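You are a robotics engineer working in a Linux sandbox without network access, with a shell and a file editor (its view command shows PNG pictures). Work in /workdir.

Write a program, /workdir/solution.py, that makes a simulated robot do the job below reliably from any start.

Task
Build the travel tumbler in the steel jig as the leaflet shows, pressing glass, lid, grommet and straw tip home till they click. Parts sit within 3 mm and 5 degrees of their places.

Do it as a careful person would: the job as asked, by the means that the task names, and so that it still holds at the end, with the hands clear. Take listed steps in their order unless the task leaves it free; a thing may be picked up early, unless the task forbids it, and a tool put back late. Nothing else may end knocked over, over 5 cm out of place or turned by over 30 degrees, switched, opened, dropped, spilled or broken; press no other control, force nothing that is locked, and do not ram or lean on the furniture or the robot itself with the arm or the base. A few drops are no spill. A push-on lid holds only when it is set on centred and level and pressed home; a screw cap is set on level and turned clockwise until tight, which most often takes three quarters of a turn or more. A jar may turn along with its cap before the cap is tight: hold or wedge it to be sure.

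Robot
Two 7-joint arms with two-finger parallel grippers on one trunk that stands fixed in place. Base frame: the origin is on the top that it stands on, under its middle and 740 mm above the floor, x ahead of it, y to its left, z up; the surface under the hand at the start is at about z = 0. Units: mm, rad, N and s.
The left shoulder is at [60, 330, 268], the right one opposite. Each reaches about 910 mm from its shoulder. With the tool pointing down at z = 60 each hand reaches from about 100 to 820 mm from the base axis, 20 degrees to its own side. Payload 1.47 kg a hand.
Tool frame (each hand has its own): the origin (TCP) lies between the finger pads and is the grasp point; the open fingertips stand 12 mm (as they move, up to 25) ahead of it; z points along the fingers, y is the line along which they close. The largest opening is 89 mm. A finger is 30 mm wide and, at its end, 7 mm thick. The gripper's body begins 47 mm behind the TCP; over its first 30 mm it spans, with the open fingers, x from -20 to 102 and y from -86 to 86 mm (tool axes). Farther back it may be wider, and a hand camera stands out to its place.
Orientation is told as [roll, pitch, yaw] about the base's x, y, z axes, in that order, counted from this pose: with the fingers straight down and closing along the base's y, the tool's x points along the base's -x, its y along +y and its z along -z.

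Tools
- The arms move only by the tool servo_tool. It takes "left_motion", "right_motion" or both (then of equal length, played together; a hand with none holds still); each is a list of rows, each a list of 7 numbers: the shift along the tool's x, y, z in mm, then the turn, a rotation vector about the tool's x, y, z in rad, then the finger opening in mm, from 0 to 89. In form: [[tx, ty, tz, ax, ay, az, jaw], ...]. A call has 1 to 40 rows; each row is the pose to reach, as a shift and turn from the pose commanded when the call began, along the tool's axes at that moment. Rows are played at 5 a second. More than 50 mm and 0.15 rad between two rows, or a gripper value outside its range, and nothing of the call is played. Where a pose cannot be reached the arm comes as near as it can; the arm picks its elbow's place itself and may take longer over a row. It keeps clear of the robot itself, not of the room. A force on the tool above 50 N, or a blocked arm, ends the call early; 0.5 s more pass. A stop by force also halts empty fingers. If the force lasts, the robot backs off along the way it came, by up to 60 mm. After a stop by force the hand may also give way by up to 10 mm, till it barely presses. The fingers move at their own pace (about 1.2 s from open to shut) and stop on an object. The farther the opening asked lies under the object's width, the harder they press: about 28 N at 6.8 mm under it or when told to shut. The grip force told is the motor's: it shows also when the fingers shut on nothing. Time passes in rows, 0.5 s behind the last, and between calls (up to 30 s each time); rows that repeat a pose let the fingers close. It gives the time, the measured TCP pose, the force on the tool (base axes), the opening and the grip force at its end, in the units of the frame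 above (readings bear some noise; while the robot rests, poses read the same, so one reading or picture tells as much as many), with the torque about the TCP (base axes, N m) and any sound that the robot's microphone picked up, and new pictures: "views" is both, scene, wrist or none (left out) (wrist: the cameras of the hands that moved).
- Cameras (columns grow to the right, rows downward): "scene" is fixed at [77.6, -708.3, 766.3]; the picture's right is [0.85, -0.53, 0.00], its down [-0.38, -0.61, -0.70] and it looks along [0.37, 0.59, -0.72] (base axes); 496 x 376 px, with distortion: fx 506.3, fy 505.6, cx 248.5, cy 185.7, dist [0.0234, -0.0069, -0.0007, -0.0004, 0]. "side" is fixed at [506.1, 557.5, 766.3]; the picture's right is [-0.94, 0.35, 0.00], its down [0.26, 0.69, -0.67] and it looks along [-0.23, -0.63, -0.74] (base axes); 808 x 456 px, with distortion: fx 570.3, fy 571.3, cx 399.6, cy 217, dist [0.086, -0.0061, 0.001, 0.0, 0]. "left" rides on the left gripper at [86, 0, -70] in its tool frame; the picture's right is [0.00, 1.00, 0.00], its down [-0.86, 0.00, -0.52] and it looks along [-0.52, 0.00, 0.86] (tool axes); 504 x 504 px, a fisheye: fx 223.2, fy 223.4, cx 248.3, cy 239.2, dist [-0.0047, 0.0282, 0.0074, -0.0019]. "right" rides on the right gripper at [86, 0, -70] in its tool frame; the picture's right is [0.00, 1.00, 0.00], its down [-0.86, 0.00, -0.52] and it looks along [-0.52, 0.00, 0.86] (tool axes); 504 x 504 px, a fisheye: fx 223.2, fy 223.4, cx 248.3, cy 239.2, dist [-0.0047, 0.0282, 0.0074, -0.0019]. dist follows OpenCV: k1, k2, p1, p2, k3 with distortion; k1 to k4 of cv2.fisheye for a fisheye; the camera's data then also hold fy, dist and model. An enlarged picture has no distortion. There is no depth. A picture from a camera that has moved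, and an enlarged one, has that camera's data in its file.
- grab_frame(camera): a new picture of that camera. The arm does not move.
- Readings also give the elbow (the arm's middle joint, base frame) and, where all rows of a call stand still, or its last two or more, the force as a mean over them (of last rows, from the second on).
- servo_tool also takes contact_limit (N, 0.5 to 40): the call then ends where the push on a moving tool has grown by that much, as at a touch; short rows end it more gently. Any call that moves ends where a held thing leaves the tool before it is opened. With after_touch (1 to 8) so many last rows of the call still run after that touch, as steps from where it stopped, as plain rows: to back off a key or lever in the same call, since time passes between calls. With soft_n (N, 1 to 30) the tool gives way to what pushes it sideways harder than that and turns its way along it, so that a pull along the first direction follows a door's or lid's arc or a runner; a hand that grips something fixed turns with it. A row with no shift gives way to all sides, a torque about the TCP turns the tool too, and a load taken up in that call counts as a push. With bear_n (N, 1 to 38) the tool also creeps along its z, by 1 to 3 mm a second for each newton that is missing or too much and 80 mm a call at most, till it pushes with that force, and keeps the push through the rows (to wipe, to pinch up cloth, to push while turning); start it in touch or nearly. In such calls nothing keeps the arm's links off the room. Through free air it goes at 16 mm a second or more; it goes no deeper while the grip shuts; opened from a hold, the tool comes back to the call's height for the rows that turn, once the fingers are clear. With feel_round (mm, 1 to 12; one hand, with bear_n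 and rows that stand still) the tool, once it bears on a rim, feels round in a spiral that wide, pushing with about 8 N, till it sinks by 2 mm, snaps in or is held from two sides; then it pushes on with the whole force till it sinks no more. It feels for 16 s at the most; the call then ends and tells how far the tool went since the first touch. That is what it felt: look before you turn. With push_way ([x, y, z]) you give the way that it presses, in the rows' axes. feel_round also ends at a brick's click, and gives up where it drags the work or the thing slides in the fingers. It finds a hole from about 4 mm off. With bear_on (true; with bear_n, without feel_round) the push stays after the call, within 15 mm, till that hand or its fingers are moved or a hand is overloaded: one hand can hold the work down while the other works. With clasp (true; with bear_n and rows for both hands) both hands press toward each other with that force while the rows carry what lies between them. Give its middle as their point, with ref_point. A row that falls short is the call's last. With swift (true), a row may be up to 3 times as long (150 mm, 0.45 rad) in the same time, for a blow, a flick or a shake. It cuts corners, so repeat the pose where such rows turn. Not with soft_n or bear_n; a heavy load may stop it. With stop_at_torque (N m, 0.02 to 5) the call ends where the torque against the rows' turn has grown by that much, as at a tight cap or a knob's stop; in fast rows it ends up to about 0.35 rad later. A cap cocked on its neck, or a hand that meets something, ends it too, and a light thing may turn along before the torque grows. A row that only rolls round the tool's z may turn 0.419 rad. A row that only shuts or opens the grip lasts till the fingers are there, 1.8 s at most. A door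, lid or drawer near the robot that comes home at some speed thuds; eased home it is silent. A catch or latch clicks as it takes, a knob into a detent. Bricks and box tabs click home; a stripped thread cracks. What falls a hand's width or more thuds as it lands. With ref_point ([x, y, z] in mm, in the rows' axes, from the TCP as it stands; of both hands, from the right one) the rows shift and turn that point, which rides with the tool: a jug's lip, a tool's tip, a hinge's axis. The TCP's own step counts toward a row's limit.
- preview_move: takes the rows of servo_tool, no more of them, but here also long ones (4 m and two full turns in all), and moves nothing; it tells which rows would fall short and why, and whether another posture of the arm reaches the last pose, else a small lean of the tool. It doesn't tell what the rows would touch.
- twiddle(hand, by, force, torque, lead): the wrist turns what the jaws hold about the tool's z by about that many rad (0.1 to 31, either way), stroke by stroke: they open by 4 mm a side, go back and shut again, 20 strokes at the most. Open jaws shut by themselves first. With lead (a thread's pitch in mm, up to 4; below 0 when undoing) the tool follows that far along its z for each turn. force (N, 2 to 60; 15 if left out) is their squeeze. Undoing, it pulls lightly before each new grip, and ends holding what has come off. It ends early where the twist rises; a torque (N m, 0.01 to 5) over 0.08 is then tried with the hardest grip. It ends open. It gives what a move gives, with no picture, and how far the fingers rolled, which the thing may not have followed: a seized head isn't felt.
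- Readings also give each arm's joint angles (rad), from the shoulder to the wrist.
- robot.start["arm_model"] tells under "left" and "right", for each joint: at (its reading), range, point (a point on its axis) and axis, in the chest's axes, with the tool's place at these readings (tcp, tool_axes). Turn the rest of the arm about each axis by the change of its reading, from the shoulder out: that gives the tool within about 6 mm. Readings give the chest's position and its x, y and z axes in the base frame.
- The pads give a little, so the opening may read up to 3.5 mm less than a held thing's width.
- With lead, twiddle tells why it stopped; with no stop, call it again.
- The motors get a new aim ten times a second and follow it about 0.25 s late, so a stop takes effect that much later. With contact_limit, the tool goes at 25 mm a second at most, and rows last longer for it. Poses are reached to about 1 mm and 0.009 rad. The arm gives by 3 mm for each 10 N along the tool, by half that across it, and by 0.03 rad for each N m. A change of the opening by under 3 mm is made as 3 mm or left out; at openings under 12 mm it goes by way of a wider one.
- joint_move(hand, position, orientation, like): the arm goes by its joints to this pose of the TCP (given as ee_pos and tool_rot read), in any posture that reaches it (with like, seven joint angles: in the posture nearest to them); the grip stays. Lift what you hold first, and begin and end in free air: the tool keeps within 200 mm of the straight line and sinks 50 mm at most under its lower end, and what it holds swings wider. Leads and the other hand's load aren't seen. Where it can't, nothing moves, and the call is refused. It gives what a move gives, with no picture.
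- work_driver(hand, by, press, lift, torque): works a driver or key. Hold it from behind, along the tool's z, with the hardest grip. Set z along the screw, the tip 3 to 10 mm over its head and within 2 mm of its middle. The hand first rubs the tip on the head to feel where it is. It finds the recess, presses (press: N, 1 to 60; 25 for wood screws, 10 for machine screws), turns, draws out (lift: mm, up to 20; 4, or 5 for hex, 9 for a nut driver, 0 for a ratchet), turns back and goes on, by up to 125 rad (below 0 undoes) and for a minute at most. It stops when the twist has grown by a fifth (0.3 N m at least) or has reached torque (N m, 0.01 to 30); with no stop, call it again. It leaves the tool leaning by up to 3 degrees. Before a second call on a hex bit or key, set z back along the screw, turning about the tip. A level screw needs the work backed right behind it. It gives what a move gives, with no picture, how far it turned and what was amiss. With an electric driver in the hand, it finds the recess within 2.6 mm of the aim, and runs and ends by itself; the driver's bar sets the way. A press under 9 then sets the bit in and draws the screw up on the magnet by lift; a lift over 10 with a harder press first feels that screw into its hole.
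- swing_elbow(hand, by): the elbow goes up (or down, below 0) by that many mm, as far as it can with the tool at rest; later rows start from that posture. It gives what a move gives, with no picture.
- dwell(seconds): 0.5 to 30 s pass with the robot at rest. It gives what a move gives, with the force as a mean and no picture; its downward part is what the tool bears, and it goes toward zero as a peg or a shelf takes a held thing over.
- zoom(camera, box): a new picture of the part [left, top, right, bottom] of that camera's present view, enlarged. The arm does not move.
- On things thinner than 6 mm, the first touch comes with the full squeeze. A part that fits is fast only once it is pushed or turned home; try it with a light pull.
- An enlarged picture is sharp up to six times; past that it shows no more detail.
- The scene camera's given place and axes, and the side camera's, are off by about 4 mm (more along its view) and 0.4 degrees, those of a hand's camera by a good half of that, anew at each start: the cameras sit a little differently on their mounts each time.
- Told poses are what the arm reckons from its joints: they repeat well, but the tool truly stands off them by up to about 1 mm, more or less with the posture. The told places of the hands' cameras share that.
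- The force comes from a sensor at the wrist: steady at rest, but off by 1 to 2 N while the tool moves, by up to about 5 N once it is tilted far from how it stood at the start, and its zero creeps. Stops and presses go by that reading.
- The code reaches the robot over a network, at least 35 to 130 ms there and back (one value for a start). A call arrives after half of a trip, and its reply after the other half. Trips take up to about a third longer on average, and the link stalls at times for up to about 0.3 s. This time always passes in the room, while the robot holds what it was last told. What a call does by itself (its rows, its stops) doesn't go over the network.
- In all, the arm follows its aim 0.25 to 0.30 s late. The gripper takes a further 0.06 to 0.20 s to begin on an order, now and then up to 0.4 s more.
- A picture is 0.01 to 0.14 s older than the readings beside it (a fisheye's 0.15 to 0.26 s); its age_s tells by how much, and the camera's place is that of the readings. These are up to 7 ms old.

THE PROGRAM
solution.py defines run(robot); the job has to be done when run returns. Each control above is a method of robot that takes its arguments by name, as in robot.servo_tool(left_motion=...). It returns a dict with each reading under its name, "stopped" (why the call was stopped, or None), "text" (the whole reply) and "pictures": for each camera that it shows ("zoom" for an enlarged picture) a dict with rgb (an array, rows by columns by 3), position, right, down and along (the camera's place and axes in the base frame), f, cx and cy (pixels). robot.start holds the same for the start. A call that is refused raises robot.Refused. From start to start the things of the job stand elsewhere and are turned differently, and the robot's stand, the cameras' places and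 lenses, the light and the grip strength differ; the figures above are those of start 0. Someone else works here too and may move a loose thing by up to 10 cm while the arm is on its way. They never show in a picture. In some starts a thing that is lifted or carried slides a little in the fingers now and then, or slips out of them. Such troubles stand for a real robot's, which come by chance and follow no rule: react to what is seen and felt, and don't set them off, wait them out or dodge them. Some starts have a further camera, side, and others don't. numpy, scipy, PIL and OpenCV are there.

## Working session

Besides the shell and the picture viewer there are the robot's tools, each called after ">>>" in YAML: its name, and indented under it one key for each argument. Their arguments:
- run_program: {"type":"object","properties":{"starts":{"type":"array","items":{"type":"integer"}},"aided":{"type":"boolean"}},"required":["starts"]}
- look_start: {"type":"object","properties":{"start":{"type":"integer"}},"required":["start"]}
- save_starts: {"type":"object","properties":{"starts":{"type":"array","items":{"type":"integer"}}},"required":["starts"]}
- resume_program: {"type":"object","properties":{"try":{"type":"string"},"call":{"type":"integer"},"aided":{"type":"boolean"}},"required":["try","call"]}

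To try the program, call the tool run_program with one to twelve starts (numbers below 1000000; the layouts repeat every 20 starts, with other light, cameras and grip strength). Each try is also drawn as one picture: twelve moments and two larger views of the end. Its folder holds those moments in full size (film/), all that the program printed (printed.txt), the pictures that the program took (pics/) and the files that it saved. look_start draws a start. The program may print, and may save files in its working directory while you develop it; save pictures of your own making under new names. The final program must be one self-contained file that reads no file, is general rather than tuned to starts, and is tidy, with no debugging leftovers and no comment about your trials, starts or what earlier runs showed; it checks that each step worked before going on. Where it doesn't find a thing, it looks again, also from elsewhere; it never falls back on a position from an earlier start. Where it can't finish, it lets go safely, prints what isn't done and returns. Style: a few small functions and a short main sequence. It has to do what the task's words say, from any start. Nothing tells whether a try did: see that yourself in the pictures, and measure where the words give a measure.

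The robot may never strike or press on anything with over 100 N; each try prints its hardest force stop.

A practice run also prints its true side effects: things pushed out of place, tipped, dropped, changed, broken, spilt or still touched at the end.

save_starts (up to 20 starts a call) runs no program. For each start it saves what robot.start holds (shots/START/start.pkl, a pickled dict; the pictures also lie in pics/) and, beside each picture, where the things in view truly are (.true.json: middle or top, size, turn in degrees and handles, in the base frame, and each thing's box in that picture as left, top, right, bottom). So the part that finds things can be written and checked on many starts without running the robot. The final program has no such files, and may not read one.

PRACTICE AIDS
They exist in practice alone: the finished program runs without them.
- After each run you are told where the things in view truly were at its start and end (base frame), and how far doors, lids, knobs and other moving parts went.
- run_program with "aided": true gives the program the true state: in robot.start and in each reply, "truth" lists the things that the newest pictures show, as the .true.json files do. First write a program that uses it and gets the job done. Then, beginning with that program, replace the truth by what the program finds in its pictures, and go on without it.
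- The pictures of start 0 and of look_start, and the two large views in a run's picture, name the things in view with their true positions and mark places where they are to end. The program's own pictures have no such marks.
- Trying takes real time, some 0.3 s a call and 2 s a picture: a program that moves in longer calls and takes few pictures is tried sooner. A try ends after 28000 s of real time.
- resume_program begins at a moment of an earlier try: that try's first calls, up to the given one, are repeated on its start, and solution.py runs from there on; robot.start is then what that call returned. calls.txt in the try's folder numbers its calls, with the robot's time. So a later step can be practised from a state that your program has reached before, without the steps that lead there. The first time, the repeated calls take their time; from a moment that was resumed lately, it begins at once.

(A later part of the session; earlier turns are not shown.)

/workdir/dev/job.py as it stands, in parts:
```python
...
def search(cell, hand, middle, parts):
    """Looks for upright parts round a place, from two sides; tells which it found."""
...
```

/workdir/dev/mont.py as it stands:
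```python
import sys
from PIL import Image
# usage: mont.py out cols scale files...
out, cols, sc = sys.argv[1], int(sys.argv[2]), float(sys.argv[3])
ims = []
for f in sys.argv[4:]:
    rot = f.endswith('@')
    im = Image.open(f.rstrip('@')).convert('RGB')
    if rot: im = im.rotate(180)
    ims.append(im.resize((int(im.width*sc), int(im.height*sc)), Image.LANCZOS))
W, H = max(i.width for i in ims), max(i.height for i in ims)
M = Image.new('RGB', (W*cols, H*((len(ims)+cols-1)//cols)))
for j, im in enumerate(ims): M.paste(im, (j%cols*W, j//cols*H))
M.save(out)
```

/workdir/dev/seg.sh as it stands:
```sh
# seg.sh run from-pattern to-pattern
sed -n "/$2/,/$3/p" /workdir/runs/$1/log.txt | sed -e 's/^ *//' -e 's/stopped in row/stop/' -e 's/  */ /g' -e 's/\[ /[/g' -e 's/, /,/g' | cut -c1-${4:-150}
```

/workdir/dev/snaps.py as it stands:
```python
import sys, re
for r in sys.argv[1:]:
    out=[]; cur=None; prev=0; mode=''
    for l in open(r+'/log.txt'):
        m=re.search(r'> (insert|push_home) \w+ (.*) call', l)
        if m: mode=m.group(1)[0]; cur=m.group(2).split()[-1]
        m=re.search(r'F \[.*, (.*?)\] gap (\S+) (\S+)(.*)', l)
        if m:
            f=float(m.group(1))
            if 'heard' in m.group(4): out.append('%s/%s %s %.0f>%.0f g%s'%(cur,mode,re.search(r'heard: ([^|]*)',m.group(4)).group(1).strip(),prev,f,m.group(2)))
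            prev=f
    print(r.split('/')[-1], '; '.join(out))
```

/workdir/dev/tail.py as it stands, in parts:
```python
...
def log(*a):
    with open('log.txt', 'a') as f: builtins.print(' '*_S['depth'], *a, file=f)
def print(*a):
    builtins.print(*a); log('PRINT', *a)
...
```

>>> run_program:
  starts: [0,1,3,4,6,7,8,10,11,12,13,15]
  aided: true

```text
start 0: the program ran to its end; ended at 474 s after 266 calls; force stops 0; side effects: none; picture: runs/020_start0/film.png
truly, at the start (base frame, mm): steel jig middle [343.0, -47.0, 11.0], turned 84.0 degrees; silicone boot middle [262.0, 152.0, 19.0], turned 71.0 degrees; cork band middle [366.0, 116.0, 26.0], turned 71.0 degrees; carry ring middle [292.0, 239.0, 11.0], turned 131.0 degrees; long steel straw middle [385.0, -354.0, 103.0], turned 88.0 degrees; slim tumbler glass middle [396.0, 205.0, 70.0], turned 71.0 degrees; tumbler lid middle [388.0, -262.0, 19.0], turned 88.0 degrees; straw grommet middle [278.0, -259.0, 15.0], turned 88.0 degrees; straw tip middle [276.0, -351.0, 21.0], turned 88.0 degrees; tumbler leaflet middle [590.0, -89.0, 133.0], turned -90.0 degrees; tea towel middle [490.0, -599.0, 23.0], its own corners [[623.0, -512.0, 22.0], [606.0, -596.0, 1.0], [393.0, -636.0, 1.0], [514.0, -572.0, 45.0]], 24% lying open; red lid tray middle [332.0, -308.0, 15.0], turned -92.0 degrees; red body tray middle [329.0, 178.0, 7.0], turned -109.0 degrees
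truly, at the end (base frame, mm): steel jig middle [343.0, -47.0, 11.0], turned 84.0 degrees; silicone boot middle [343.0, -46.0, 26.0], turned 55.0 degrees; cork band middle [343.0, -47.0, 95.0], turned 68.0 degrees; carry ring middle [342.0, -57.0, 122.0], turned -90.0 degrees; long steel straw middle [343.0, -46.0, 118.0], turned 88.0 degrees; slim tumbler glass middle [343.0, -46.0, 81.0], turned 72.0 degrees; tumbler lid middle [343.0, -46.0, 151.0], turned 88.0 degrees; straw grommet middle [343.0, -46.0, 164.0], turned 90.0 degrees; straw tip middle [343.0, -46.0, 219.0], turned 88.0 degrees; tea towel middle [490.0, -599.0, 23.0], its own corners [[623.0, -512.0, 22.0], [606.0, -596.0, 1.0], [393.0, -636.0, 1.0], [514.0, -572.0, 45.0]], 24% lying open; red lid tray middle [332.0, -308.0, 15.0], turned -92.0 degrees; red body tray middle [329.0, 178.0, 7.0], turned -109.0 degrees

start 1: the program ran to its end; ended at 578 s after 317 calls; force stops 0; side effects: none; picture: runs/020_start1/film.png
truly, at the start (base frame, mm): steel jig middle [200.0, 73.0, 11.0], turned 96.0 degrees; silicone boot middle [232.0, 242.0, 19.0], turned 91.0 degrees; cork band middle [342.0, 244.0, 26.0], turned 91.0 degrees; carry ring middle [230.0, 335.0, 11.0], turned 151.0 degrees; long steel straw middle [349.0, -251.0, 103.0], turned 91.0 degrees; slim tumbler glass middle [340.0, 338.0, 70.0], turned 91.0 degrees; tumbler lid middle [348.0, -159.0, 19.0], turned 91.0 degrees; straw grommet middle [238.0, -160.0, 15.0], turned 91.0 degrees; straw tip middle [239.0, -252.0, 21.0], turned 91.0 degrees; red lid tray middle [294.0, -207.0, 15.0], turned -89.0 degrees; tumbler leaflet middle [563.0, 52.0, 133.0], turned -91.0 degrees; tea towel middle [440.0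, -499.0, 23.0], its own corners [[573.0, -412.0, 22.0], [556.0, -496.0, 1.0], [343.0, -536.0, 1.0], [464.0, -472.0, 45.0]], 24% lying open; red body tray middle [286.0, 290.0, 7.0], turned -89.0 degrees
truly, at the end (base frame, mm): steel jig middle [200.0, 73.0, 11.0], turned 96.0 degrees; silicone boot middle [201.0, 74.0, 26.0], turned 148.0 degrees; cork band middle [200.0, 74.0, 95.0], turned 94.0 degrees; carry ring middle [200.0, 63.0, 122.0], turned -91.0 degrees; long steel straw middle [200.0, 73.0, 118.0], turned 88.0 degrees; slim tumbler glass middle [201.0, 74.0, 81.0], turned 90.0 degrees; tumbler lid middle [201.0, 74.0, 151.0], turned 91.0 degrees; straw grommet middle [201.0, 74.0, 164.0], turned 90.0 degrees; straw tip middle [200.0, 73.0, 219.0], turned 91.0 degrees; tea towel middle [440.0, -499.0, 23.0], its own corners [[573.0, -412.0, 22.0], [556.0, -496.0, 1.0], [343.0, -536.0, 1.0], [464.0, -472.0, 45.0]], 24% lying open; red body tray middle [286.0, 290.0, 7.0], turned -89.0 degrees; red lid tray middle [294.0, -207.0, 15.0], turned -89.0 degrees
Trying again: the boot is not where it was

start 3: the program ran to its end; ended at 354 s after 192 calls; force stops 0; side effects: none; picture: runs/020_start3/film.png
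truly, at the start (base frame, mm): steel jig middle [226.0, 146.0, 11.0], turned 136.0 degrees; silicone boot middle [232.0, 347.0, 19.0], turned 93.0 degrees; cork band middle [342.0, 352.0, 26.0], turned 93.0 degrees; carry ring middle [228.0, 439.0, 11.0], turned 153.0 degrees; long steel straw middle [357.0, -187.0, 103.0], turned 91.0 degrees; slim tumbler glass middle [337.0, 446.0, 70.0], turned 93.0 degrees; tumbler lid middle [356.0, -95.0, 19.0], turned 91.0 degrees; straw grommet middle [246.0, -96.0, 15.0], turned 91.0 degrees; straw tip middle [247.0, -188.0, 21.0], turned 91.0 degrees; tumbler leaflet middle [548.0, 171.0, 133.0], turned -95.0 degrees; red body tray middle [285.0, 396.0, 7.0], turned -87.0 degrees; red lid tray middle [302.0, -142.0, 15.0], turned -89.0 degrees; tea towel middle [440.0, -399.0, 23.0], its own corners [[573.0, -312.0, 22.0], [556.0, -396.0, 1.0], [343.0, -436.0, 1.0], [463.0, -372.0, 45.0]], 24% lying open
truly, at the end (base frame, mm): steel jig middle [226.0, 146.0, 11.0], turned 136.0 degrees; silicone boot middle [225.0, 146.0, 26.0], turned 123.0 degrees; cork band middle [225.0, 146.0, 95.0], turned 94.0 degrees; carry ring middle [226.0, 136.0, 122.0], turned -89.0 degrees; long steel straw middle [357.0, -187.0, 103.0], turned 91.0 degrees; slim tumbler glass middle [225.0, 146.0, 81.0], turned 98.0 degrees; tumbler lid middle [225.0, 146.0, 151.0], turned 91.0 degrees; straw grommet middle [227.0, 146.0, 168.0], turned 90.0 degrees; straw tip middle [247.0, -188.0, 21.0], turned 91.0 degrees; red lid tray middle [302.0, -142.0, 15.0], turned -89.0 degrees; red body tray middle [285.0, 396.0, 7.0], turned -87.0 degrees; tumbler leaflet middle [548.0, 171.0, 133.0], turned -95.0 degrees; tea towel middle [440.0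, -399.0, 23.0], its own corners [[573.0, -312.0, 22.0], [556.0, -396.0, 1.0], [343.0, -436.0, 1.0], [463.0, -372.0, 45.0]], 24% lying open
Trying again: the grommet slipped out of the fingers
Stopped: the grommet slipped out of the fingers. Not done: grommet, straw, straw tip

start 4: the program ran to its end; ended at 552 s after 289 calls; force stops 0; side effects: none; picture: runs/020_start4/film.png
truly, at the start (base frame, mm): steel jig middle [286.0, -123.0, 11.0], turned -170.0 degrees; silicone boot middle [288.0, 133.0, 19.0], turned 84.0 degrees; cork band middle [397.0, 122.0, 26.0], turned 84.0 degrees; carry ring middle [297.0, 226.0, 11.0], turned 144.0 degrees; long steel straw middle [406.0, -378.0, 103.0], turned 91.0 degrees; slim tumbler glass middle [407.0, 215.0, 70.0], turned 84.0 degrees; tumbler lid middle [405.0, -286.0, 19.0], turned 91.0 degrees; straw grommet middle [295.0, -287.0, 15.0], turned 91.0 degrees; straw tip middle [296.0, -379.0, 21.0], turned 91.0 degrees; tumbler leaflet middle [605.0, -32.0, 133.0], turned -88.0 degrees; tea towel middle [490.0, -599.0, 23.0], its own corners [[623.0, -512.0, 22.0], [606.0, -596.0, 1.0], [393.0, -636.0, 1.0], [514.0, -572.0, 45.0]], 24% lying open; red body tray middle [347.0, 174.0, 7.0], turned -96.0 degrees; red lid tray middle [351.0, -334.0, 15.0], turned -89.0 degrees
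truly, at the end (base frame, mm): steel jig middle [286.0, -123.0, 11.0], turned -170.0 degrees; silicone boot middle [286.0, -124.0, 26.0], turned 72.0 degrees; cork band middle [287.0, -124.0, 95.0], turned 80.0 degrees; carry ring middle [286.0, -134.0, 122.0], turned -90.0 degrees; long steel straw middle [285.0, -124.0, 118.0], turned 91.0 degrees; slim tumbler glass middle [286.0, -124.0, 81.0], turned 85.0 degrees; tumbler lid middle [286.0, -124.0, 151.0], turned 91.0 degrees; straw grommet middle [286.0, -124.0, 164.0], turned 126.0 degrees; straw tip middle [286.0, -124.0, 220.0], turned 90.0 degrees; red lid tray middle [351.0, -334.0, 15.0], turned -89.0 degrees; tea towel middle [490.0, -599.0, 23.0], its own corners [[623.0, -512.0, 22.0], [606.0, -596.0, 1.0], [393.0, -636.0, 1.0], [514.0, -572.0, 45.0]], 24% lying open; red body tray middle [347.0, 174.0, 7.0], turned -96.0 degrees
Trying again: the boot slipped out of the fingers
Trying again: the boot slipped out of the fingers
Trying again: the boot slipped out of the fingers

start 6: the program ran to its end; ended at 560 s after 314 calls; force stops 0; side effects: none; picture: runs/020_start6/film.png
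truly, at the start (base frame, mm): steel jig middle [293.0, 4.0, 11.0], turned -14.0 degrees; silicone boot middle [278.0, 231.0, 19.0], turned 91.0 degrees; cork band middle [388.0, 233.0, 26.0], turned 91.0 degrees; carry ring middle [277.0, 324.0, 11.0], turned 151.0 degrees; long steel straw middle [398.0, -266.0, 103.0], turned 94.0 degrees; slim tumbler glass middle [387.0, 327.0, 70.0], turned 91.0 degrees; tumbler lid middle [392.0, -174.0, 19.0], turned 94.0 degrees; straw grommet middle [282.0, -181.0, 15.0], turned 94.0 degrees; straw tip middle [288.0, -273.0, 21.0], turned 94.0 degrees; red lid tray middle [340.0, -224.0, 15.0], turned -86.0 degrees; tumbler leaflet middle [587.0, -4.0, 133.0], turned -92.0 degrees; red body tray middle [332.0, 279.0, 7.0], turned -89.0 degrees
truly, at the end (base frame, mm): steel jig middle [293.0, 4.0, 11.0], turned -14.0 degrees; silicone boot middle [294.0, 5.0, 26.0], turned 153.0 degrees; cork band middle [293.0, 5.0, 95.0], turned 104.0 degrees; carry ring middle [292.0, -6.0, 122.0], turned -97.0 degrees; long steel straw middle [293.0, 4.0, 118.0], turned 94.0 degrees; slim tumbler glass middle [294.0, 5.0, 81.0], turned 91.0 degrees; tumbler lid middle [294.0, 5.0, 151.0], turned 92.0 degrees; straw grommet middle [294.0, 5.0, 164.0], turned 90.0 degrees; straw tip middle [293.0, 4.0, 219.0], turned 94.0 degrees; tea towel middle [490.0, -499.0, 23.0], its own corners [[623.0, -412.0, 22.0], [606.0, -496.0, 1.0], [393.0, -536.0, 1.0], [514.0, -472.0, 45.0]], 24% lying open; red body tray middle [332.0, 279.0, 7.0], turned -89.0 degrees; red lid tray middle [340.0, -224.0, 15.0], turned -86.0 degrees
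Trying again: the boot is not where it was

start 7: the program ran to its end; ended at 162 s after 81 calls; force stops 0; side effects: tumbler glass is still touched; picture: runs/020_start7/film.png
truly, at the start (base frame, mm): steel jig middle [243.0, 47.0, 11.0], turned -21.0 degrees; silicone boot middle [232.0, 219.0, 19.0], turned 84.0 degrees; cork band middle [341.0, 207.0, 26.0], turned 84.0 degrees; carry ring middle [242.0, 311.0, 11.0], turned 144.0 degrees; long steel straw middle [347.0, -241.0, 103.0], turned 90.0 degrees; slim tumbler glass middle [351.0, 300.0, 70.0], turned 84.0 degrees; tumbler lid middle [348.0, -149.0, 19.0], turned 90.0 degrees; straw grommet middle [238.0, -148.0, 15.0], turned 90.0 degrees; straw tip middle [237.0, -240.0, 21.0], turned 90.0 degrees; tumbler leaflet middle [550.0, 54.0, 133.0], turned -89.0 degrees; red lid tray middle [293.0, -195.0, 15.0], turned -90.0 degrees; tea towel middle [440.0, -499.0, 23.0], its own corners [[573.0, -412.0, 22.0], [556.0, -496.0, 1.0], [343.0, -536.0, 1.0], [464.0, -472.0, 45.0]], 24% lying open; red body tray middle [291.0, 259.0, 7.0], turned -96.0 degrees
truly, at the end (base frame, mm): steel jig middle [243.0, 47.0, 11.0], turned -21.0 degrees; silicone boot middle [243.0, 47.0, 26.0], turned 69.0 degrees; cork band middle [341.0, 206.0, 26.0], turned 81.0 degrees; carry ring middle [242.0, 311.0, 11.0], turned 144.0 degrees; long steel straw middle [347.0, -241.0, 103.0], turned 90.0 degrees; slim tumbler glass middle [243.0, 82.0, 128.0], turned 79.0 degrees; tumbler lid middle [348.0, -149.0, 19.0], turned 90.0 degrees; straw grommet middle [238.0, -148.0, 15.0], turned 90.0 degrees; straw tip middle [237.0, -240.0, 21.0], turned 90.0 degrees; red body tray middle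 [291.0, 259.0, 7.0], turned -96.0 degrees; tea towel middle [440.0, -499.0, 23.0], its own corners [[573.0, -412.0, 22.0], [556.0, -496.0, 1.0], [343.0, -536.0, 1.0], [464.0, -472.0, 45.0]], 24% lying open; tumbler leaflet middle [550.0, 54.0, 133.0], turned -89.0 degrees; red lid tray middle [293.0, -195.0, 15.0], turned -90.0 degrees
Trying again: the hand met something on its way down
Stopped: the hand met something on its way down. Not done: glass, cork band, carry ring, lid, grommet, straw, straw tip

start 8: the program ran to its end; ended at 498 s after 257 calls; force stops 0; side effects: none; picture: runs/020_start8/film.png
truly, at the start (base frame, mm): steel jig middle [310.0, -114.0, 11.0], turned -161.0 degrees; silicone boot middle [272.0, 130.0, 19.0], turned 80.0 degrees; cork band middle [381.0, 111.0, 26.0], turned 80.0 degrees; carry ring middle [288.0, 221.0, 11.0], turned 140.0 degrees; long steel straw middle [404.0, -357.0, 103.0], turned 99.0 degrees; slim tumbler glass middle [397.0, 204.0, 70.0], turned 80.0 degrees; tumbler lid middle [390.0, -266.0, 19.0], turned 99.0 degrees; straw grommet middle [281.0, -283.0, 15.0], turned 99.0 degrees; straw tip middle [296.0, -374.0, 21.0], turned 99.0 degrees; tea towel middle [490.0, -599.0, 23.0], its own corners [[623.0, -512.0, 22.0], [606.0, -596.0, 1.0], [393.0, -636.0, 1.0], [513.0, -572.0, 45.0]], 24% lying open; tumbler leaflet middle [611.0, -76.0, 133.0], turned -89.0 degrees; red lid tray middle [343.0, -321.0, 15.0], turned -81.0 degrees; red body tray middle [335.0, 167.0, 7.0], turned -100.0 degrees
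truly, at the end (base frame, mm): steel jig middle [310.0, -114.0, 11.0], turned -161.0 degrees; silicone boot middle [311.0, -114.0, 26.0], turned 64.0 degrees; cork band middle [312.0, -114.0, 95.0], turned 79.0 degrees; carry ring middle [311.0, -125.0, 122.0], turned -89.0 degrees; long steel straw middle [311.0, -115.0, 118.0], turned 98.0 degrees; slim tumbler glass middle [311.0, -114.0, 81.0], turned 81.0 degrees; tumbler lid middle [311.0, -114.0, 151.0], turned 100.0 degrees; straw grommet middle [311.0, -114.0, 164.0], turned 88.0 degrees; straw tip middle [311.0, -114.0, 219.0], turned 98.0 degrees; tea towel middle [490.0, -599.0, 23.0], its own corners [[623.0, -512.0, 22.0], [606.0, -596.0, 1.0], [393.0, -636.0, 1.0], [513.0, -572.0, 45.0]], 24% lying open; red lid tray middle [343.0, -321.0, 15.0], turned -81.0 degrees

start 10: the program ran to its end; ended at 446 s after 243 calls; force stops 0; side effects: none; picture: runs/020_start10/film.png
truly, at the start (base frame, mm): steel jig middle [287.0, 7.0, 11.0], turned 91.0 degrees; silicone boot middle [289.0, 215.0, 19.0], turned 94.0 degrees; cork band middle [399.0, 222.0, 26.0], turned 94.0 degrees; carry ring middle [284.0, 308.0, 11.0], turned 154.0 degrees; long steel straw middle [406.0, -267.0, 103.0], turned 90.0 degrees; slim tumbler glass middle [393.0, 316.0, 70.0], turned 94.0 degrees; tumbler lid middle [405.0, -175.0, 19.0], turned 90.0 degrees; straw grommet middle [295.0, -175.0, 15.0], turned 90.0 degrees; straw tip middle [296.0, -267.0, 21.0], turned 90.0 degrees; tumbler leaflet middle [600.0, 106.0, 133.0], turned -95.0 degrees; red lid tray middle [350.0, -222.0, 15.0], turned -90.0 degrees; red body tray middle [341.0, 265.0, 7.0], turned -86.0 degrees; tea towel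 middle [490.0, -499.0, 23.0], its own corners [[623.0, -412.0, 22.0], [606.0, -496.0, 1.0], [393.0, -536.0, 1.0], [514.0, -472.0, 45.0]], 24% lying open
truly, at the end (base frame, mm): steel jig middle [287.0, 7.0, 11.0], turned 91.0 degrees; silicone boot middle [287.0, 7.0, 26.0], turned 64.0 degrees; cork band middle [287.0, 7.0, 95.0], turned 95.0 degrees; carry ring middle [288.0, -4.0, 122.0], turned -88.0 degrees; long steel straw middle [287.0, 6.0, 118.0], turned 102.0 degrees; slim tumbler glass middle [287.0, 7.0, 81.0], turned 94.0 degrees; tumbler lid middle [287.0, 7.0, 151.0], turned 90.0 degrees; straw grommet middle [287.0, 7.0, 164.0], turned 99.0 degrees; straw tip middle [288.0, 7.0, 219.0], turned 90.0 degrees; tea towel middle [490.0, -499.0, 23.0], its own corners [[623.0, -412.0, 22.0], [606.0, -496.0, 1.0], [393.0, -536.0, 1.0], [514.0, -472.0, 45.0]], 24% lying open; red body tray middle [341.0, 265.0, 7.0], turned -86.0 degrees; red lid tray middle [350.0, -222.0, 15.0], turned -90.0 degrees

start 11: the program ran to its end; ended at 595 s after 294 calls; force stops 0; side effects: none; picture: runs/020_start11/film.png
truly, at the start (base frame, mm): steel jig middle [355.0, 82.0, 11.0], turned 170.0 degrees; silicone boot middle [237.0, 264.0, 19.0], turned 87.0 degrees; cork band middle [347.0, 258.0, 26.0], turned 87.0 degrees; carry ring middle [242.0, 356.0, 11.0], turned 147.0 degrees; long steel straw middle [351.0, -200.0, 103.0], turned 96.0 degrees; slim tumbler glass middle [352.0, 352.0, 70.0], turned 87.0 degrees; tumbler lid middle [340.0, -108.0, 19.0], turned 96.0 degrees; straw grommet middle [231.0, -121.0, 15.0], turned 96.0 degrees; straw tip middle [241.0, -212.0, 21.0], turned 96.0 degrees; tumbler leaflet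 middle [547.0, 70.0, 133.0], turned -87.0 degrees; red lid tray middle [291.0, -161.0, 15.0], turned -84.0 degrees; red body tray middle [295.0, 308.0, 7.0], turned -93.0 degrees; tea towel middle [440.0, -449.0, 23.0], its own corners [[573.0, -362.0, 22.0], [556.0, -446.0, 1.0], [343.0, -486.0, 1.0], [463.0, -422.0, 45.0]], 24% lying open
truly, at the end (base frame, mm): steel jig middle [355.0, 82.0, 11.0], turned 170.0 degrees; silicone boot middle [356.0, 83.0, 26.0], turned 57.0 degrees; cork band middle [356.0, 84.0, 95.0], turned 89.0 degrees; carry ring middle [356.0, 72.0, 122.0], turned -88.0 degrees; long steel straw middle [232.0, -4.0, 12.0], turned -167.0 degrees; slim tumbler glass middle [356.0, 83.0, 81.0], turned 87.0 degrees; tumbler lid middle [356.0, 83.0, 151.0], turned 97.0 degrees; straw grommet middle [356.0, 83.0, 164.0], turned 91.0 degrees; straw tip middle [241.0, -212.0, 21.0], turned 96.0 degrees; red body tray middle [295.0, 308.0, 7.0], turned -93.0 degrees; tumbler leaflet middle [547.0, 70.0, 133.0], turned -87.0 degrees
Stopped: the straw does not sit in its place. Not done: straw, straw tip

start 12: the program ran to its end; ended at 101 s after 49 calls; force stops 0; side effects: none; picture: runs/020_start12/film.png
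truly, at the start (base frame, mm): steel jig middle [401.0, -50.0, 11.0], turned -83.0 degrees; silicone boot middle [280.0, 167.0, 19.0], turned 89.0 degrees; cork band middle [390.0, 164.0, 26.0], turned 89.0 degrees; carry ring middle [282.0, 260.0, 11.0], turned 149.0 degrees; long steel straw middle [400.0, -314.0, 103.0], turned 95.0 degrees; slim tumbler glass middle [392.0, 258.0, 70.0], turned 89.0 degrees; tumbler lid middle [393.0, -222.0, 19.0], turned 95.0 degrees; straw grommet middle [283.0, -231.0, 15.0], turned 95.0 degrees; straw tip middle [290.0, -323.0, 21.0], turned 95.0 degrees; tumbler leaflet middle [600.0, -52.0, 133.0], turned -91.0 degrees; red lid tray middle [341.0, -274.0, 15.0], turned -85.0 degrees; red body tray middle [336.0, 213.0, 7.0], turned -91.0 degrees; tea towel middle [490.0, -549.0, 23.0], its own corners [[623.0, -462.0, 22.0], [606.0, -546.0, 1.0], [393.0, -586.0, 1.0], [514.0, -522.0, 45.0]], 24% lying open
truly, at the end (base frame, mm): steel jig middle [377.0, -96.0, 11.0], turned -83.0 degrees; silicone boot middle [280.0, 167.0, 19.0], turned 89.0 degrees; cork band middle [390.0, 164.0, 26.0], turned 89.0 degrees; carry ring middle [282.0, 260.0, 11.0], turned 149.0 degrees; long steel straw middle [400.0, -314.0, 103.0], turned 95.0 degrees; slim tumbler glass middle [392.0, 258.0, 70.0], turned 89.0 degrees; tumbler lid middle [393.0, -222.0, 19.0], turned 95.0 degrees; straw grommet middle [283.0, -231.0, 15.0], turned 95.0 degrees; straw tip middle [290.0, -323.0, 21.0], turned 95.0 degrees; tumbler leaflet middle [600.0, -52.0, 133.0], turned -91.0 degrees; red lid tray middle [341.0, -274.0, 15.0], turned -85.0 degrees; red body tray middle [336.0, 213.0, 7.0], turned -91.0 degrees
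Stopped: the jig does not show clearly. Not done: boot, glass, cork band, carry ring, lid, grommet, straw, straw tip

start 13: the program ran to its end; ended at 446 s after 242 calls; force stops 0; side effects: none; picture: runs/020_start13/film.png
truly, at the start (base frame, mm): steel jig middle [358.0, 62.0, 11.0], turned 75.0 degrees; silicone boot middle [273.0, 249.0, 19.0], turned 85.0 degrees; cork band middle [382.0, 238.0, 26.0], turned 85.0 degrees; carry ring middle [281.0, 341.0, 11.0], turned 145.0 degrees; long steel straw middle [388.0, -281.0, 103.0], turned 83.0 degrees; slim tumbler glass middle [391.0, 332.0, 70.0], turned 85.0 degrees; tumbler lid middle [399.0, -190.0, 19.0], turned 83.0 degrees; straw grommet middle [290.0, -176.0, 15.0], turned 83.0 degrees; straw tip middle [279.0, -268.0, 21.0], turned 83.0 degrees; red lid tray middle [339.0, -230.0, 15.0], turned -97.0 degrees; tumbler leaflet middle [593.0, 21.0, 133.0], turned -87.0 degrees; tea towel middle [490.0, -499.0, 23.0], its own corners [[623.0, -412.0, 22.0], [606.0, -496.0, 1.0], [393.0, -536.0, 1.0], [514.0, -472.0, 45.0]], 24% lying open; red body tray middle [332.0, 290.0, 7.0], turned -95.0 degrees
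truly, at the end (base frame, mm): steel jig middle [358.0, 62.0, 11.0], turned 75.0 degrees; silicone boot middle [358.0, 62.0, 26.0], turned 69.0 degrees; cork band middle [359.0, 62.0, 95.0], turned 85.0 degrees; carry ring middle [359.0, 51.0, 122.0], turned -89.0 degrees; long steel straw middle [358.0, 62.0, 118.0], turned 79.0 degrees; slim tumbler glass middle [358.0, 62.0, 81.0], turned 85.0 degrees; tumbler lid middle [358.0, 62.0, 151.0], turned 83.0 degrees; straw grommet middle [358.0, 62.0, 164.0], turned 89.0 degrees; straw tip middle [358.0, 62.0, 219.0], turned 83.0 degrees; tea towel middle [490.0, -499.0, 23.0], its own corners [[623.0, -412.0, 22.0], [606.0, -496.0, 1.0], [393.0, -536.0, 1.0], [514.0, -472.0, 45.0]], 24% lying open; red body tray middle [332.0, 290.0, 7.0], turned -95.0 degrees; red lid tray middle [339.0, -230.0, 15.0], turned -97.0 degrees

start 15: the program ran to its end; ended at 529 s after 279 calls; force stops 0; side effects: none; picture: runs/020_start15/film.png
truly, at the start (base frame, mm): steel jig middle [320.0, 43.0, 11.0], turned 125.0 degrees; silicone boot middle [228.0, 235.0, 19.0], turned 80.0 degrees; cork band middle [336.0, 216.0, 26.0], turned 80.0 degrees; carry ring middle [245.0, 327.0, 11.0], turned 140.0 degrees; long steel straw middle [353.0, -268.0, 103.0], turned 96.0 degrees; slim tumbler glass middle [353.0, 308.0, 70.0], turned 80.0 degrees; tumbler lid middle [343.0, -176.0, 19.0], turned 96.0 degrees; straw grommet middle [233.0, -189.0, 15.0], turned 96.0 degrees; straw tip middle [244.0, -280.0, 21.0], turned 96.0 degrees; tumbler leaflet middle [561.0, 28.0, 133.0], turned -88.0 degrees; red body tray middle [290.0, 272.0, 7.0], turned -100.0 degrees; red lid tray middle [293.0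, -229.0, 15.0], turned -84.0 degrees; tea towel middle [440.0, -499.0, 23.0], its own corners [[573.0, -412.0, 22.0], [556.0, -496.0, 1.0], [343.0, -536.0, 1.0], [464.0, -472.0, 45.0]], 24% lying open
truly, at the end (base frame, mm): steel jig middle [320.0, 43.0, 11.0], turned 125.0 degrees; silicone boot middle [321.0, 44.0, 26.0], turned 35.0 degrees; cork band middle [321.0, 44.0, 95.0], turned 78.0 degrees; carry ring middle [321.0, 32.0, 122.0], turned -91.0 degrees; long steel straw middle [320.0, 43.0, 118.0], turned 97.0 degrees; slim tumbler glass middle [321.0, 44.0, 81.0], turned 80.0 degrees; tumbler lid middle [321.0, 44.0, 151.0], turned 97.0 degrees; straw grommet middle [321.0, 44.0, 164.0], turned 90.0 degrees; straw tip middle [321.0, 44.0, 219.0], turned 126.0 degrees; tea towel middle [440.0, -499.0, 23.0], its own corners [[573.0, -412.0, 22.0], [556.0, -496.0, 1.0], [343.0, -536.0, 1.0], [464.0, -472.0, 45.0]], 24% lying open; red body tray middle [290.0, 272.0, 7.0], turned -100.0 degrees; red lid tray middle [293.0, -229.0, 15.0], turned -84.0 degrees
Trying again: the fingers missed the boot
Trying again: the boot is not where it was
```

```bash
cd /workdir; python dev/snaps.py runs/020_*; echo ==3; sh dev/seg.sh 020_start3 'install right grommet' 'search right' 170 | cut -c1-170;  echo ==7; sh dev/seg.sh 020_start7 'install left glass' 'END' 170
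```

```text
020_start0 glass/i snap 17>18 g48.4; lid/i snap 12>14 g54.9; grommet/i snap 14>16 g23.6; tip/i snap 8>5 g14.9
020_start1 0/p snap 19>22 g36.1; lid/i snap 21>21 g54.7; 0/p snap 21>24 g0.0; tip/i snap 10>7 g14.7
020_start10 0/p snap 14>19 g33.6; lid/i snap 16>17 g54.7; grommet/i snap 8>10 g24.4; tip/i snap 12>10 g14.7
020_start11 glass/i snap 17>17 g48.5; lid/i snap 17>18 g54.4; 0/p snap 23>25 g0.0; straw/i thud 1>0 g23.6
020_start12 
020_start13 glass/i snap 18>18 g48.4; lid/i snap 11>13 g54.4; grommet/i snap 15>15 g23.9; tip/i snap 4>5 g14.8
020_start15 glass/i snap 18>18 g47.5; lid/i snap 12>14 g54.5; grommet/i snap 15>17 g23.5; tip/i snap 5>6 g14.4
020_start3 glass/i snap 16>19 g48.0; lid/i snap 20>20 g54.7
020_start4 glass/i snap 17>18 g48.4; lid/i snap 21>21 g54.8; grommet/i snap 11>12 g23.5; tip/i snap 7>5 g14.7
020_start6 glass/i snap 18>20 g48.4; 0/p snap 19>21 g0.0; 0/p snap 22>23 g0.0; tip/i snap 12>9 g14.8
020_start7 
020_start8 glass/i snap 17>19 g47.5; lid/i snap 12>13 g54.0; grommet/i snap 14>16 g24.0; tip/i snap 6>6 g14.8
==3
> install right grommet call 171
> pick right grommet () call 171
. r 3 t320 [225.7,146.1,214.5] [0.2 0.3 -90. ] F [-0.5,-0.4,-0.2] gap 46.7 0.1 
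> choose_grasp right () call 172
< choose_grasp (4.71,0,0)
. r 8 t322 [242.6,-94.0,213.6] [0.1 0.1 -90.1] F [-0.3,-0.1,0.2] gap 46.7 0.0 
. r 30 t329 [242.9,-93.6,71.1] [0.1 0. -90.1] F [-0.7,-0.2,0.4] gap 46.7 0.0 
fit grommet m0.82 mid [245.8 -97.9 14.2] moved [2.8 -3.9 -0.3] tilt [-0. -0.1] ERR [-0.2 -1.9 -0.8] T 0 91.0 #175 0.1s
. r 2 t330 [245.6,-98.0,57.1] [0.1 0. -90.1] F [-0.1,0.2,0.7] gap 46.7 0.1 
. r 7 t332 [245.9,-97.9,40.8] [0.1 0. -90.1] F [-0.2,-0.3,0.2] gap 46.7 0.1 
. r 3 t334 [246.0,-97.9,41.4] [0.1 0. -90.1] F [-0.6,-0.4,0.5] gap 18.9 7.1 
. r 6 t336 [245.9,-97.7,71.3] [0.1 0. -90.1] F [-0.5,-0.3,-0.1] gap 18.9 6.7 
> insert right grommet call 179
> line_up right lid call 179
. r 8 t338 [245.7,-98.0,225.2] [0.1 0.1 -90.1] F [-0.4,0.0,0.1] gap 18.9 7.2 
. r 8 t340 [225.4,134.7,225.1] [0.1 0. -90.1] F [-0.4,-0.2,0.1] gap 18.9 7.2 
> sight right lid call 181
fit grommet m0.80 mid [225.5 134.9 194.7] moved [0.1 0.2 -3.2] tilt [-0. -0.7] ERR [-0.5 -1.1 -0.3] T 0 90.0 #182 0.1s
fit lid m0.83 mid [225.5 145. 150.6] moved [0.1 -0.4 -0.2] tilt [0.2 0.3] ERR [0.5 -1. -0.4] T 0 91.0 #182 0.1s
< sight 3.35
. r 2 t342 [225.6,145.3,214.6] [0. -0.7 -90.1] F [-0.4,-0.2,0.0] gap 23.7 27.8 
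. r 2 t343 [225.7,145.2,207.8] [0. -0.7 -90.1] F [-0.2,-0.2,0.1] gap 23.7 27.4 
. r 9 t344 [225.3,145.4,199.9] [0. -0.7 -90.1] F [-0.4,-0.2,0.1] gap 16.0 0.0 stop 5 (right hand): the held thing left the tool; the commanded pose is now the measured on
! insert Slipped the grommet slipped out of the fingers
PRINT Trying again: the grommet slipped out of the fingers
. r 3 t346 [225.5,145.2,200.4] [0. -0.8 -90.1] F [-0.3,0.1,0.1] gap 46.4 0.1 
. r 7 t348 [225.7,145.2,250.6] [0. -0.7 -90.1] F [-0.4,-0.2,0.0] gap 46.4 0.1 
> search right (grommet) call 187
==7
> install left glass call 69
> pick left glass () call 69
. l 3 t142 [242.5,45.8,89.8] [0.4 0. 90.3] F [0.0,-0.2,-0.3] gap 70.6 0.1 
> choose_grasp left () call 70
< choose_grasp (1.57,0,0)
. l 5 t144 [243.6,44.9,180.7] [0.4 0. 90.3] F [-0.2,0.1,-0.5] gap 70.6 0.0 
. l 9 t147 [348.5,298.8,180.6] [0.3 0. 90.3] F [0.1,0.0,-0.3] gap 70.6 0.0 
fit glass m0.89 mid [351.5 299.1 69. ] moved [1.5 1.1 -1. ] tilt [-0.1 -0.2] ERR [0.5 -0.9 -1. ] T 0 84.0 #73 0.1s
. l 2 t148 [351.3,298.2,165.4] [0.2 -0.4 90.2] F [-0.1,0.0,-0.3] gap 70.6 0.0 
. l 15 t152 [351.0,298.8,125.7] [0.2 -0.4 90.3] F [0.0,0.2,-0.2] gap 70.6 0.1 
. l 3 t153 [351.1,298.8,125.9] [0.2 -0.4 90.3] F [0.1,0.1,-0.1] gap 47.9 27.5 
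. l 7 t155 [351.5,298.7,155.4] [0.2 -0.4 90.3] F [-0.1,0.2,-0.5] gap 47.5 12.2 
> insert left glass call 77
> line_up left boot call 77
. l 3 t157 [351.5,298.8,197.5] [0.2 -0.4 90.2] F [0.2,0.0,-1.5] gap 47.5 25.8 
. l 9 t159 [243.1,68.7,196.6] [0.6 -0.2 90.2] F [-0.1,0.2,-1.3] gap 47.5 24.7 
. l 4 t160 [243.8,68.2,193.1] [0.5 -0.2 90.2] F [0.1,-0.1,0.2] gap 47.5 24.6 stop 4 (left hand)
. l 2 t162 [243.5,68.9,213.5] [0.6 -0.3 90.2] F [0.1,0.1,-1.4] gap 47.5 24.8 
! line_up Trouble the hand met something on its way down
! insert Trouble the hand met something on its way down
PRINT Trying again: the hand met something on its way down
! install Trouble the hand met something on its way down
PRINT Stopped: the hand met something on its way down. Not done: glass,cork band,carry ring,lid,grommet,straw,straw tip
END real 145 cpu 6 clicks 0
```

```bash
cd /workdir; echo ==11; sh dev/seg.sh 020_start11 'install right straw' 'push_home' 170 | head -50;  echo ==4; sh dev/seg.sh 020_start4 'install left boot' 'install left glass' 170 | grep -v 'choose\|likeliest\|search' | head -48
```

```text
==11
> install right straw call 208
> pick right straw () call 208
. r 3 t378 [355.3,82.2,224.8] [0. 0. -90.1] F [-0.3,0.1,0.2] gap 29.9 0.0 
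> choose_grasp right () call 209
< choose_grasp (4.71,0,0)
. r 2 t379 [354.7,81.6,247.1] [0. 0.1 -90.1] F [-0.1,-0.1,0.2] gap 29.9 0.0 
. r 10 t382 [351.0,-199.5,247.1] [0. 0.1 -90.2] F [-0.4,0.7,0.2] gap 29.9 0.0 
fit straw m0.84 mid [350.8 -199.2 102.1] moved [-0.2 -0.2 -0.4] tilt [-0.2 -0. ] ERR [-0.2 0.8 -0.9] T 0 96.0 #212 0.1s
. r 2 t383 [350.9,-198.9,233.2] [0. 0. -90.1] F [0.0,-0.1,0.1] gap 29.9 0.1 
. r 14 t386 [350.1,-199.2,196.8] [0. 0. -90.1] F [0.1,0.1,0.3] gap 29.9 0.1 
. r 3 t388 [350.2,-199.1,196.8] [0. 0. -90.1] F [0.0,0.2,0.4] gap 8.0 27.7 
. r 7 t390 [350.7,-199.0,227.0] [0. 0. -90.1] F [-0.3,0.0,-0.3] gap 8.0 27.7 
> insert right straw call 216
> line_up right grommet call 216
. r 8 t393 [349.8,-198.8,390.7] [0. 0. -90.1] F [0.2,-0.1,-0.2] gap 8.0 27.7 
. r 11 t396 [400.1,138.3,389.2] [-0.2 -0.1 -90.1] F [-0.4,0.0,0.0] gap 7.7 27.5 
> sight right grommet call 218
fit straw m0.72 mid [400.1 132.8 292.5] moved [0.1 -5.2 -2. ] tilt [0.2 -1.5] ERR [0.1 -4.2 -1.5] T 0 103.0 #219 0.1s
fit grommet m0.70 mid [356.3 83.6 164.8] moved [0.5 0.3 0.4] tilt [-0.1 1.6] ERR [0.3 0.6 0.8] T 0 91.0 #219 0.1s
< sight 7.96
. r 2 t397 [400.0,137.5,391.7] [-0.1 -0.1 -90.1] F [-0.1,-0.2,0.1] gap 7.7 27.8 
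. r 2 t398 [400.0,145.6,392.3] [0.1 -1.6 -90.1] F [-0.2,0.0,-0.1] gap 7.7 27.8 
> sight right grommet call 221
fit straw m0.65 mid [399.9 138.1 292.4] moved [-0.6 0.5 -3.4] tilt [-0.3 0.7] ERR [-0.1 -3.9 -4.6] T 2 103.0 #222 0.1s
fit grommet m0.70 mid [356.2 83.9 165. ] moved [-0.1 0.3 0.1] tilt [-0.1 1.6] ERR [0.2 0.9 1. ] T 0 91.0 #222 0.1s
< sight 3.47
. r 4 t400 [356.3,90.1,381.7] [-0.2 -1.1 -90. ] F [0.0,0.1,0.2] gap 7.7 28.1 
. r 2 t401 [357.2,90.8,375.9] [-0.3 -1.1 -90. ] F [-0.2,0.2,0.2] gap 7.7 27.6 
. r 38 t403 [357.3,91.0,367.2] [-0.2 -1.1 -90. ] F [0.0,0.3,0.7] gap 7.7 28.4 stop 7 (right hand)
> bear_down right 7 call 225
. r 2 t404 [356.6,90.7,367.1] [-0.1 -1. -90. ] F [0.1,0.1,3.6] gap 7.7 27.6 
. r 2 t405 [356.8,90.8,367.1] [-0.1 -1. -90. ] F [0.0,0.0,4.8] gap 7.7 27.7 
. r 2 t406 [357.1,90.6,367.1] [-0.1 -0.8 -90. ] F [-0.3,0.2,7.5] gap 7.7 27.9 
. r 2 t407 [356.5,90.5,367.4] [-0.1 -1. -90. ] F [0.2,0.5,0.9] gap 7.7 27.9 
. r 3 t409 [356.5,90.5,367.4] [-0.2 -1. -90. ] F [-0.3,0.1,0.3] gap 23.6 0.1 heard: thud
. r 5 t410 [356.2,90.9,414.3] [-0.2 -1. -90. ] F [-0.2,0.3,0.2] gap 23.6 0.0 
> settle right straw call 231
TILTED straw [232.0,-4.0,12.0] 85 -167.0
fit straw m0.15 mid [357.3 83.5 121.8] moved [1.2 -0.7 4.3] tilt [-0.9 -0.2] ERR [125.3 87.5 109.8] T 85 -167.0 #232 0.1s
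fit straw m0.36 mid [355.8 83.3 266.2] moved [-0.2 -0.6 -1.2] tilt [-0.4 0.4] ERR [123.8 87.3 254.2] T 85 -167.0 #232 0.1s
> push_home right straw 0 call 232
==4
> install left boot call 51
> pick left boot () call 51
. l 3 t111 [349.7,479.7,330.0] [0. 0. 90.] F [-0.5,-0.4,0.0] gap 80.7 0.0 
. l 12 t114 [288.6,133.8,329.4] [0.1 -0.3 104.9] F [-0.2,0.0,0.4] gap 80.7 0.0 
. l 26 t120 [288.2,134.1,200.7] [0.1 -0.2 104.9] F [-0.2,-0.5,0.3] gap 80.7 0.0 
. l 26 t126 [288.1,134.2,77.1] [0.1 -0.2 104.9] F [-0.4,-0.4,0.0] gap 80.7 0.1 
fit boot m0.91 mid [287. 134.3 19. ] moved [-1. 0.3 0. ] tilt [-0. 0.] ERR [-1. 1.3 0. ] T 0 84.0 #56 0.1s
. l 2 t127 [286.8,134.1,62.2] [0.1 -0.2 104.9] F [-0.2,-0.4,0.2] gap 80.7 0.0 
. l 8 t129 [286.9,134.2,41.7] [0.1 -0.2 104.9] F [-0.1,-0.1,0.2] gap 80.7 0.1 
. l 3 t132 [286.7,134.3,41.3] [-0.2 -0.1 104.9] F [0.0,-0.2,0.5] gap 53.7 10.4 
. l 6 t133 [286.6,134.3,67.8] [-0.1 0. 104.8] F [-0.4,-0.2,0.1] gap 48.4 0.1 stop 5 (left hand): the held thing left the tool; the commanded pose is now the measured one
! pick Slipped the boot slipped out of the fingers
PRINT Trying again: the boot slipped out of the fingers
. l 3 t134 [286.5,134.3,67.9] [-0.1 0. 104.9] F [-0.1,-0.3,0.1] gap 80.3 0.1 
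. l 7 t136 [286.4,134.1,118.1] [-0.1 0. 104.9] F [-0.2,-0.2,0.1] gap 80.3 0.1 
. l 10 t139 [286.0,134.6,329.9] [-0.1 0. 104.9] F [0.1,-0.5,0.1] gap 80.3 0.1 
. l 5 t141 [307.8,247.8,329.7] [-0.2 -0.2 89.8] F [-0.4,-0.4,0.1] gap 80.3 0.0 
. l 5 t143 [388.0,136.8,329.4] [-0.2 -0.1 89.8] F [0.0,-0.2,0.3] gap 80.3 0.0 
> pick left boot () call 67
. l 3 t144 [387.9,137.1,329.4] [-0.2 -0.1 89.8] F [-0.1,-0.3,0.4] gap 80.3 0.0 
. l 4 t146 [287.6,133.5,328.9] [-0.1 -0.1 104.9] F [0.1,-0.1,0.3] gap 80.3 0.0 
. l 26 t152 [288.5,133.1,200.3] [0. -0.1 104.9] F [-0.2,-0.2,0.2] gap 80.3 0.1 
. l 26 t157 [288.0,133.9,76.9] [0. -0.1 104.9] F [-0.1,-0.4,0.4] gap 80.3 0.1 
fit boot m0.88 mid [287. 133.8 19.1] moved [-1. 0.8 0.1] tilt [-0. 0.] ERR [-0. 0.8 0.1] T 0 84.0 #72 0.1s
. l 2 t158 [287.1,133.9,62.6] [0. -0.1 104.9] F [-0.1,-0.1,0.4] gap 80.3 0.1 
. l 9 t161 [287.4,134.2,41.2] [0. -0.1 104.9] F [0.0,-0.2,0.4] gap 80.3 0.1 
. l 3 t163 [287.7,133.8,43.2] [0. -0.1 104.9] F [-1.7,0.6,3.8] gap 51.9 5.1 
. l 7 t165 [287.3,133.4,72.0] [-0.2 0.1 104.8] F [-0.3,-0.1,0.0] gap 52.4 0.7 stop 7 (left hand): the held thing left the tool; the commanded pose is now the measured one
! pick Slipped the boot slipped out of the fingers
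PRINT Trying again: the boot slipped out of the fingers
. l 3 t167 [287.3,133.4,72.0] [-0.2 0.1 104.8] F [-0.4,-0.1,-0.2] gap 80.7 0.2 
. l 7 t169 [286.9,133.5,122.2] [-0.2 0.1 104.8] F [-0.4,-0.6,0.2] gap 80.7 0.0 
. l 10 t172 [286.4,134.0,329.9] [-0.2 0.1 104.8] F [-0.2,-0.2,-0.1] gap 80.7 0.0 
. l 5 t173 [308.3,247.7,329.5] [-0.1 0.2 89.7] F [-0.1,-0.3,0.2] gap 80.7 0.1 
. l 5 t175 [387.9,137.3,330.2] [-0.1 0.1 89.7] F [-0.3,0.0,0.3] gap 80.7 0.2 
> pick left boot () call 83
. l 3 t177 [387.8,137.6,330.3] [-0.1 0.1 89.7] F [-0.4,0.0,0.2] gap 80.7 0.0 
. l 4 t178 [287.1,133.4,329.7] [-0.1 0.1 105. ] F [0.0,-0.2,-0.2] gap 80.7 0.1 
. l 26 t184 [288.3,133.5,200.5] [0. 0. 104.9] F [-0.7,-0.2,0.3] gap 80.7 0.0 
. l 26 t190 [288.8,132.8,76.4] [0. 0. 104.9] F [-0.4,-0.3,0.3] gap 80.7 0.1 
fit boot m0.90 mid [287.5 133.8 18.9] moved [-0.5 0.8 -0.1] tilt [-0. 0.1] ERR [-0.5 0.8 -0.1] T 0 85.0 #88 0.1s
. l 2 t191 [287.6,133.8,63.0] [0. 0.1 104.9] F [-0.4,-0.4,0.2] gap 80.7 0.2 
. l 9 t194 [287.3,133.7,41.2] [0. 0.1 104.9] F [-0.2,-0.4,-0.1] gap 80.7 0.1 
. l 3 t196 [287.8,133.7,42.2] [0. 0.1 104.9] F [-1.4,0.4,3.8] gap 51.9 5.8 
. l 6 t198 [287.4,133.9,70.7] [-0.1 0.2 104.9] F [-0.2,-0.5,-0.1] gap 50.8 0.0 stop 6 (left hand): the held thing left the tool; the commanded pose is now the measured on
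! pick Slipped the boot slipped out of the fingers
PRINT Trying again: the boot slipped out of the fingers
. l 3 t200 [287.5,133.8,70.9] [-0.1 0.2 104.9] F [-0.2,-0.4,0.2] gap 80.7 0.1 
```

```bash
cd /workdir; cat > dev/slides.py <<'E'
import sys, re, numpy as np
for r in sys.argv[1:]:
    out=[]; L=open(r+'/log.txt').read().split('\n')
    for i,l in enumerate(L):
        if '> sight' in l:
            l2=[x for x in L[i+1:i+3] if 'fit' in x]
            if not l2: continue
            m=re.search(r'fit (.*?) m(\S+) mid.*moved \[(.*?)\] tilt \[(.*?)\].*?(T \d+)?( \S+)? #', l2[0])
            v=np.array(m.group(3).split(),float); t=np.array(m.group(4).split(),float)
            if np.abs(v).max()>1.5 or float(m.group(2))<.6 or np.abs(t).max()>2: out.append('%s m%s %s t%s %s'%(m.group(1).split()[-1],m.group(2),v,t,m.group(5)))
        m=re.search(r'! (pick|insert|calibrate|settle) \w+ (.*)', l)
        if m: out.append('!'+m.group(2))
    print(r.split('/')[-1], re.sub(' +',' ','; '.join(out)))
E
python dev/slides.py runs/016_* runs/020_*; python dev/mont.py tmp/m.png 3 0.9 runs/020_start11/fit219_straw.jpg runs/020_start11/fit222_straw.jpg  runs/020_start3/fit182_grommet.jpg runs/016_start1/fit079_boot.jpg $(ls runs/020_start6/fit*ring.jpg | tail -2)
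```

```text
016_start0 !the fingers missed the boot; !the fingers missed the boot; !the fingers missed the boot; !the fingers missed the boot
016_start1 !the boot is not where it was; boot m0.48 [-0.2 -0.6 0.8] t[0.2 0.3] T 0
016_start3 ring m0.31 [-1.7 -0.8 -7.1] t[-2.2 -2. ] T 6; ring m0.36 [-1.8 -0.8 -6.7] t[-1. -2.3] T 6; ring m0.41 [-2. -1. -8.] t[-2.3 -2.6] T 6; ring m0.42 [-1.9 -0.6 -6.8] t[-0.3 -3.2] T 6; !the carry ring and its place do not show clearly
016_start4 !the fingers missed the boot; !the fingers missed the boot; !the fingers missed the boot; boot m0.59 [-0.8 -0.1 0.4] t[-0. -0.4] T 0; !the cork band is not where it was
016_start5 
016_start9 !the fingers missed the boot; boot m0.53 [ 0.2 -0.6 -3.7] t[-0. 0.7] T 0; boot m0.57 [-0.2 0.1 -0.4] t[-0.1 -0.1] T 0; !the fingers met something beside the carry ring
020_start0 band m0.84 [-1.6 0.1 0.2] t[-0.1 0. ] T 0
020_start1 !the boot is not where it was; grommet m0.74 [0.3 1.5 1.2] t[ 0. -2.5] T 0
020_start10 
020_start11 ring m0.81 [ 0.5 -1.4 1.2] t[-0.6 2.2] T 2; straw m0.72 [ 0.1 -5.2 -2. ] t[ 0.2 -1.5] T 0; straw m0.65 [-0.6 0.5 -3.4] t[-0.3 0.7] T 2; !the straw does not sit in its place
020_start12 !the jig does not show clearly
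020_start13 
020_start15 !the fingers missed the boot; !the boot is not where it was
020_start3 grommet m0.80 [ 0.1 0.2 -3.2] t[-0. -0.7] T 0; !the grommet slipped out of the fingers
020_start4 !the boot slipped out of the fingers; !the boot slipped out of the fingers; !the boot slipped out of the fingers; grommet m0.71 [0.3 1.4 1.5] t[-0.1 -2.4] T 0; tip m0.87 [0.2 0.1 1.7] t[0.1 0.6] T 0
020_start6 !the boot is not where it was
020_start7 !the hand met something on its way down
020_start8 
```

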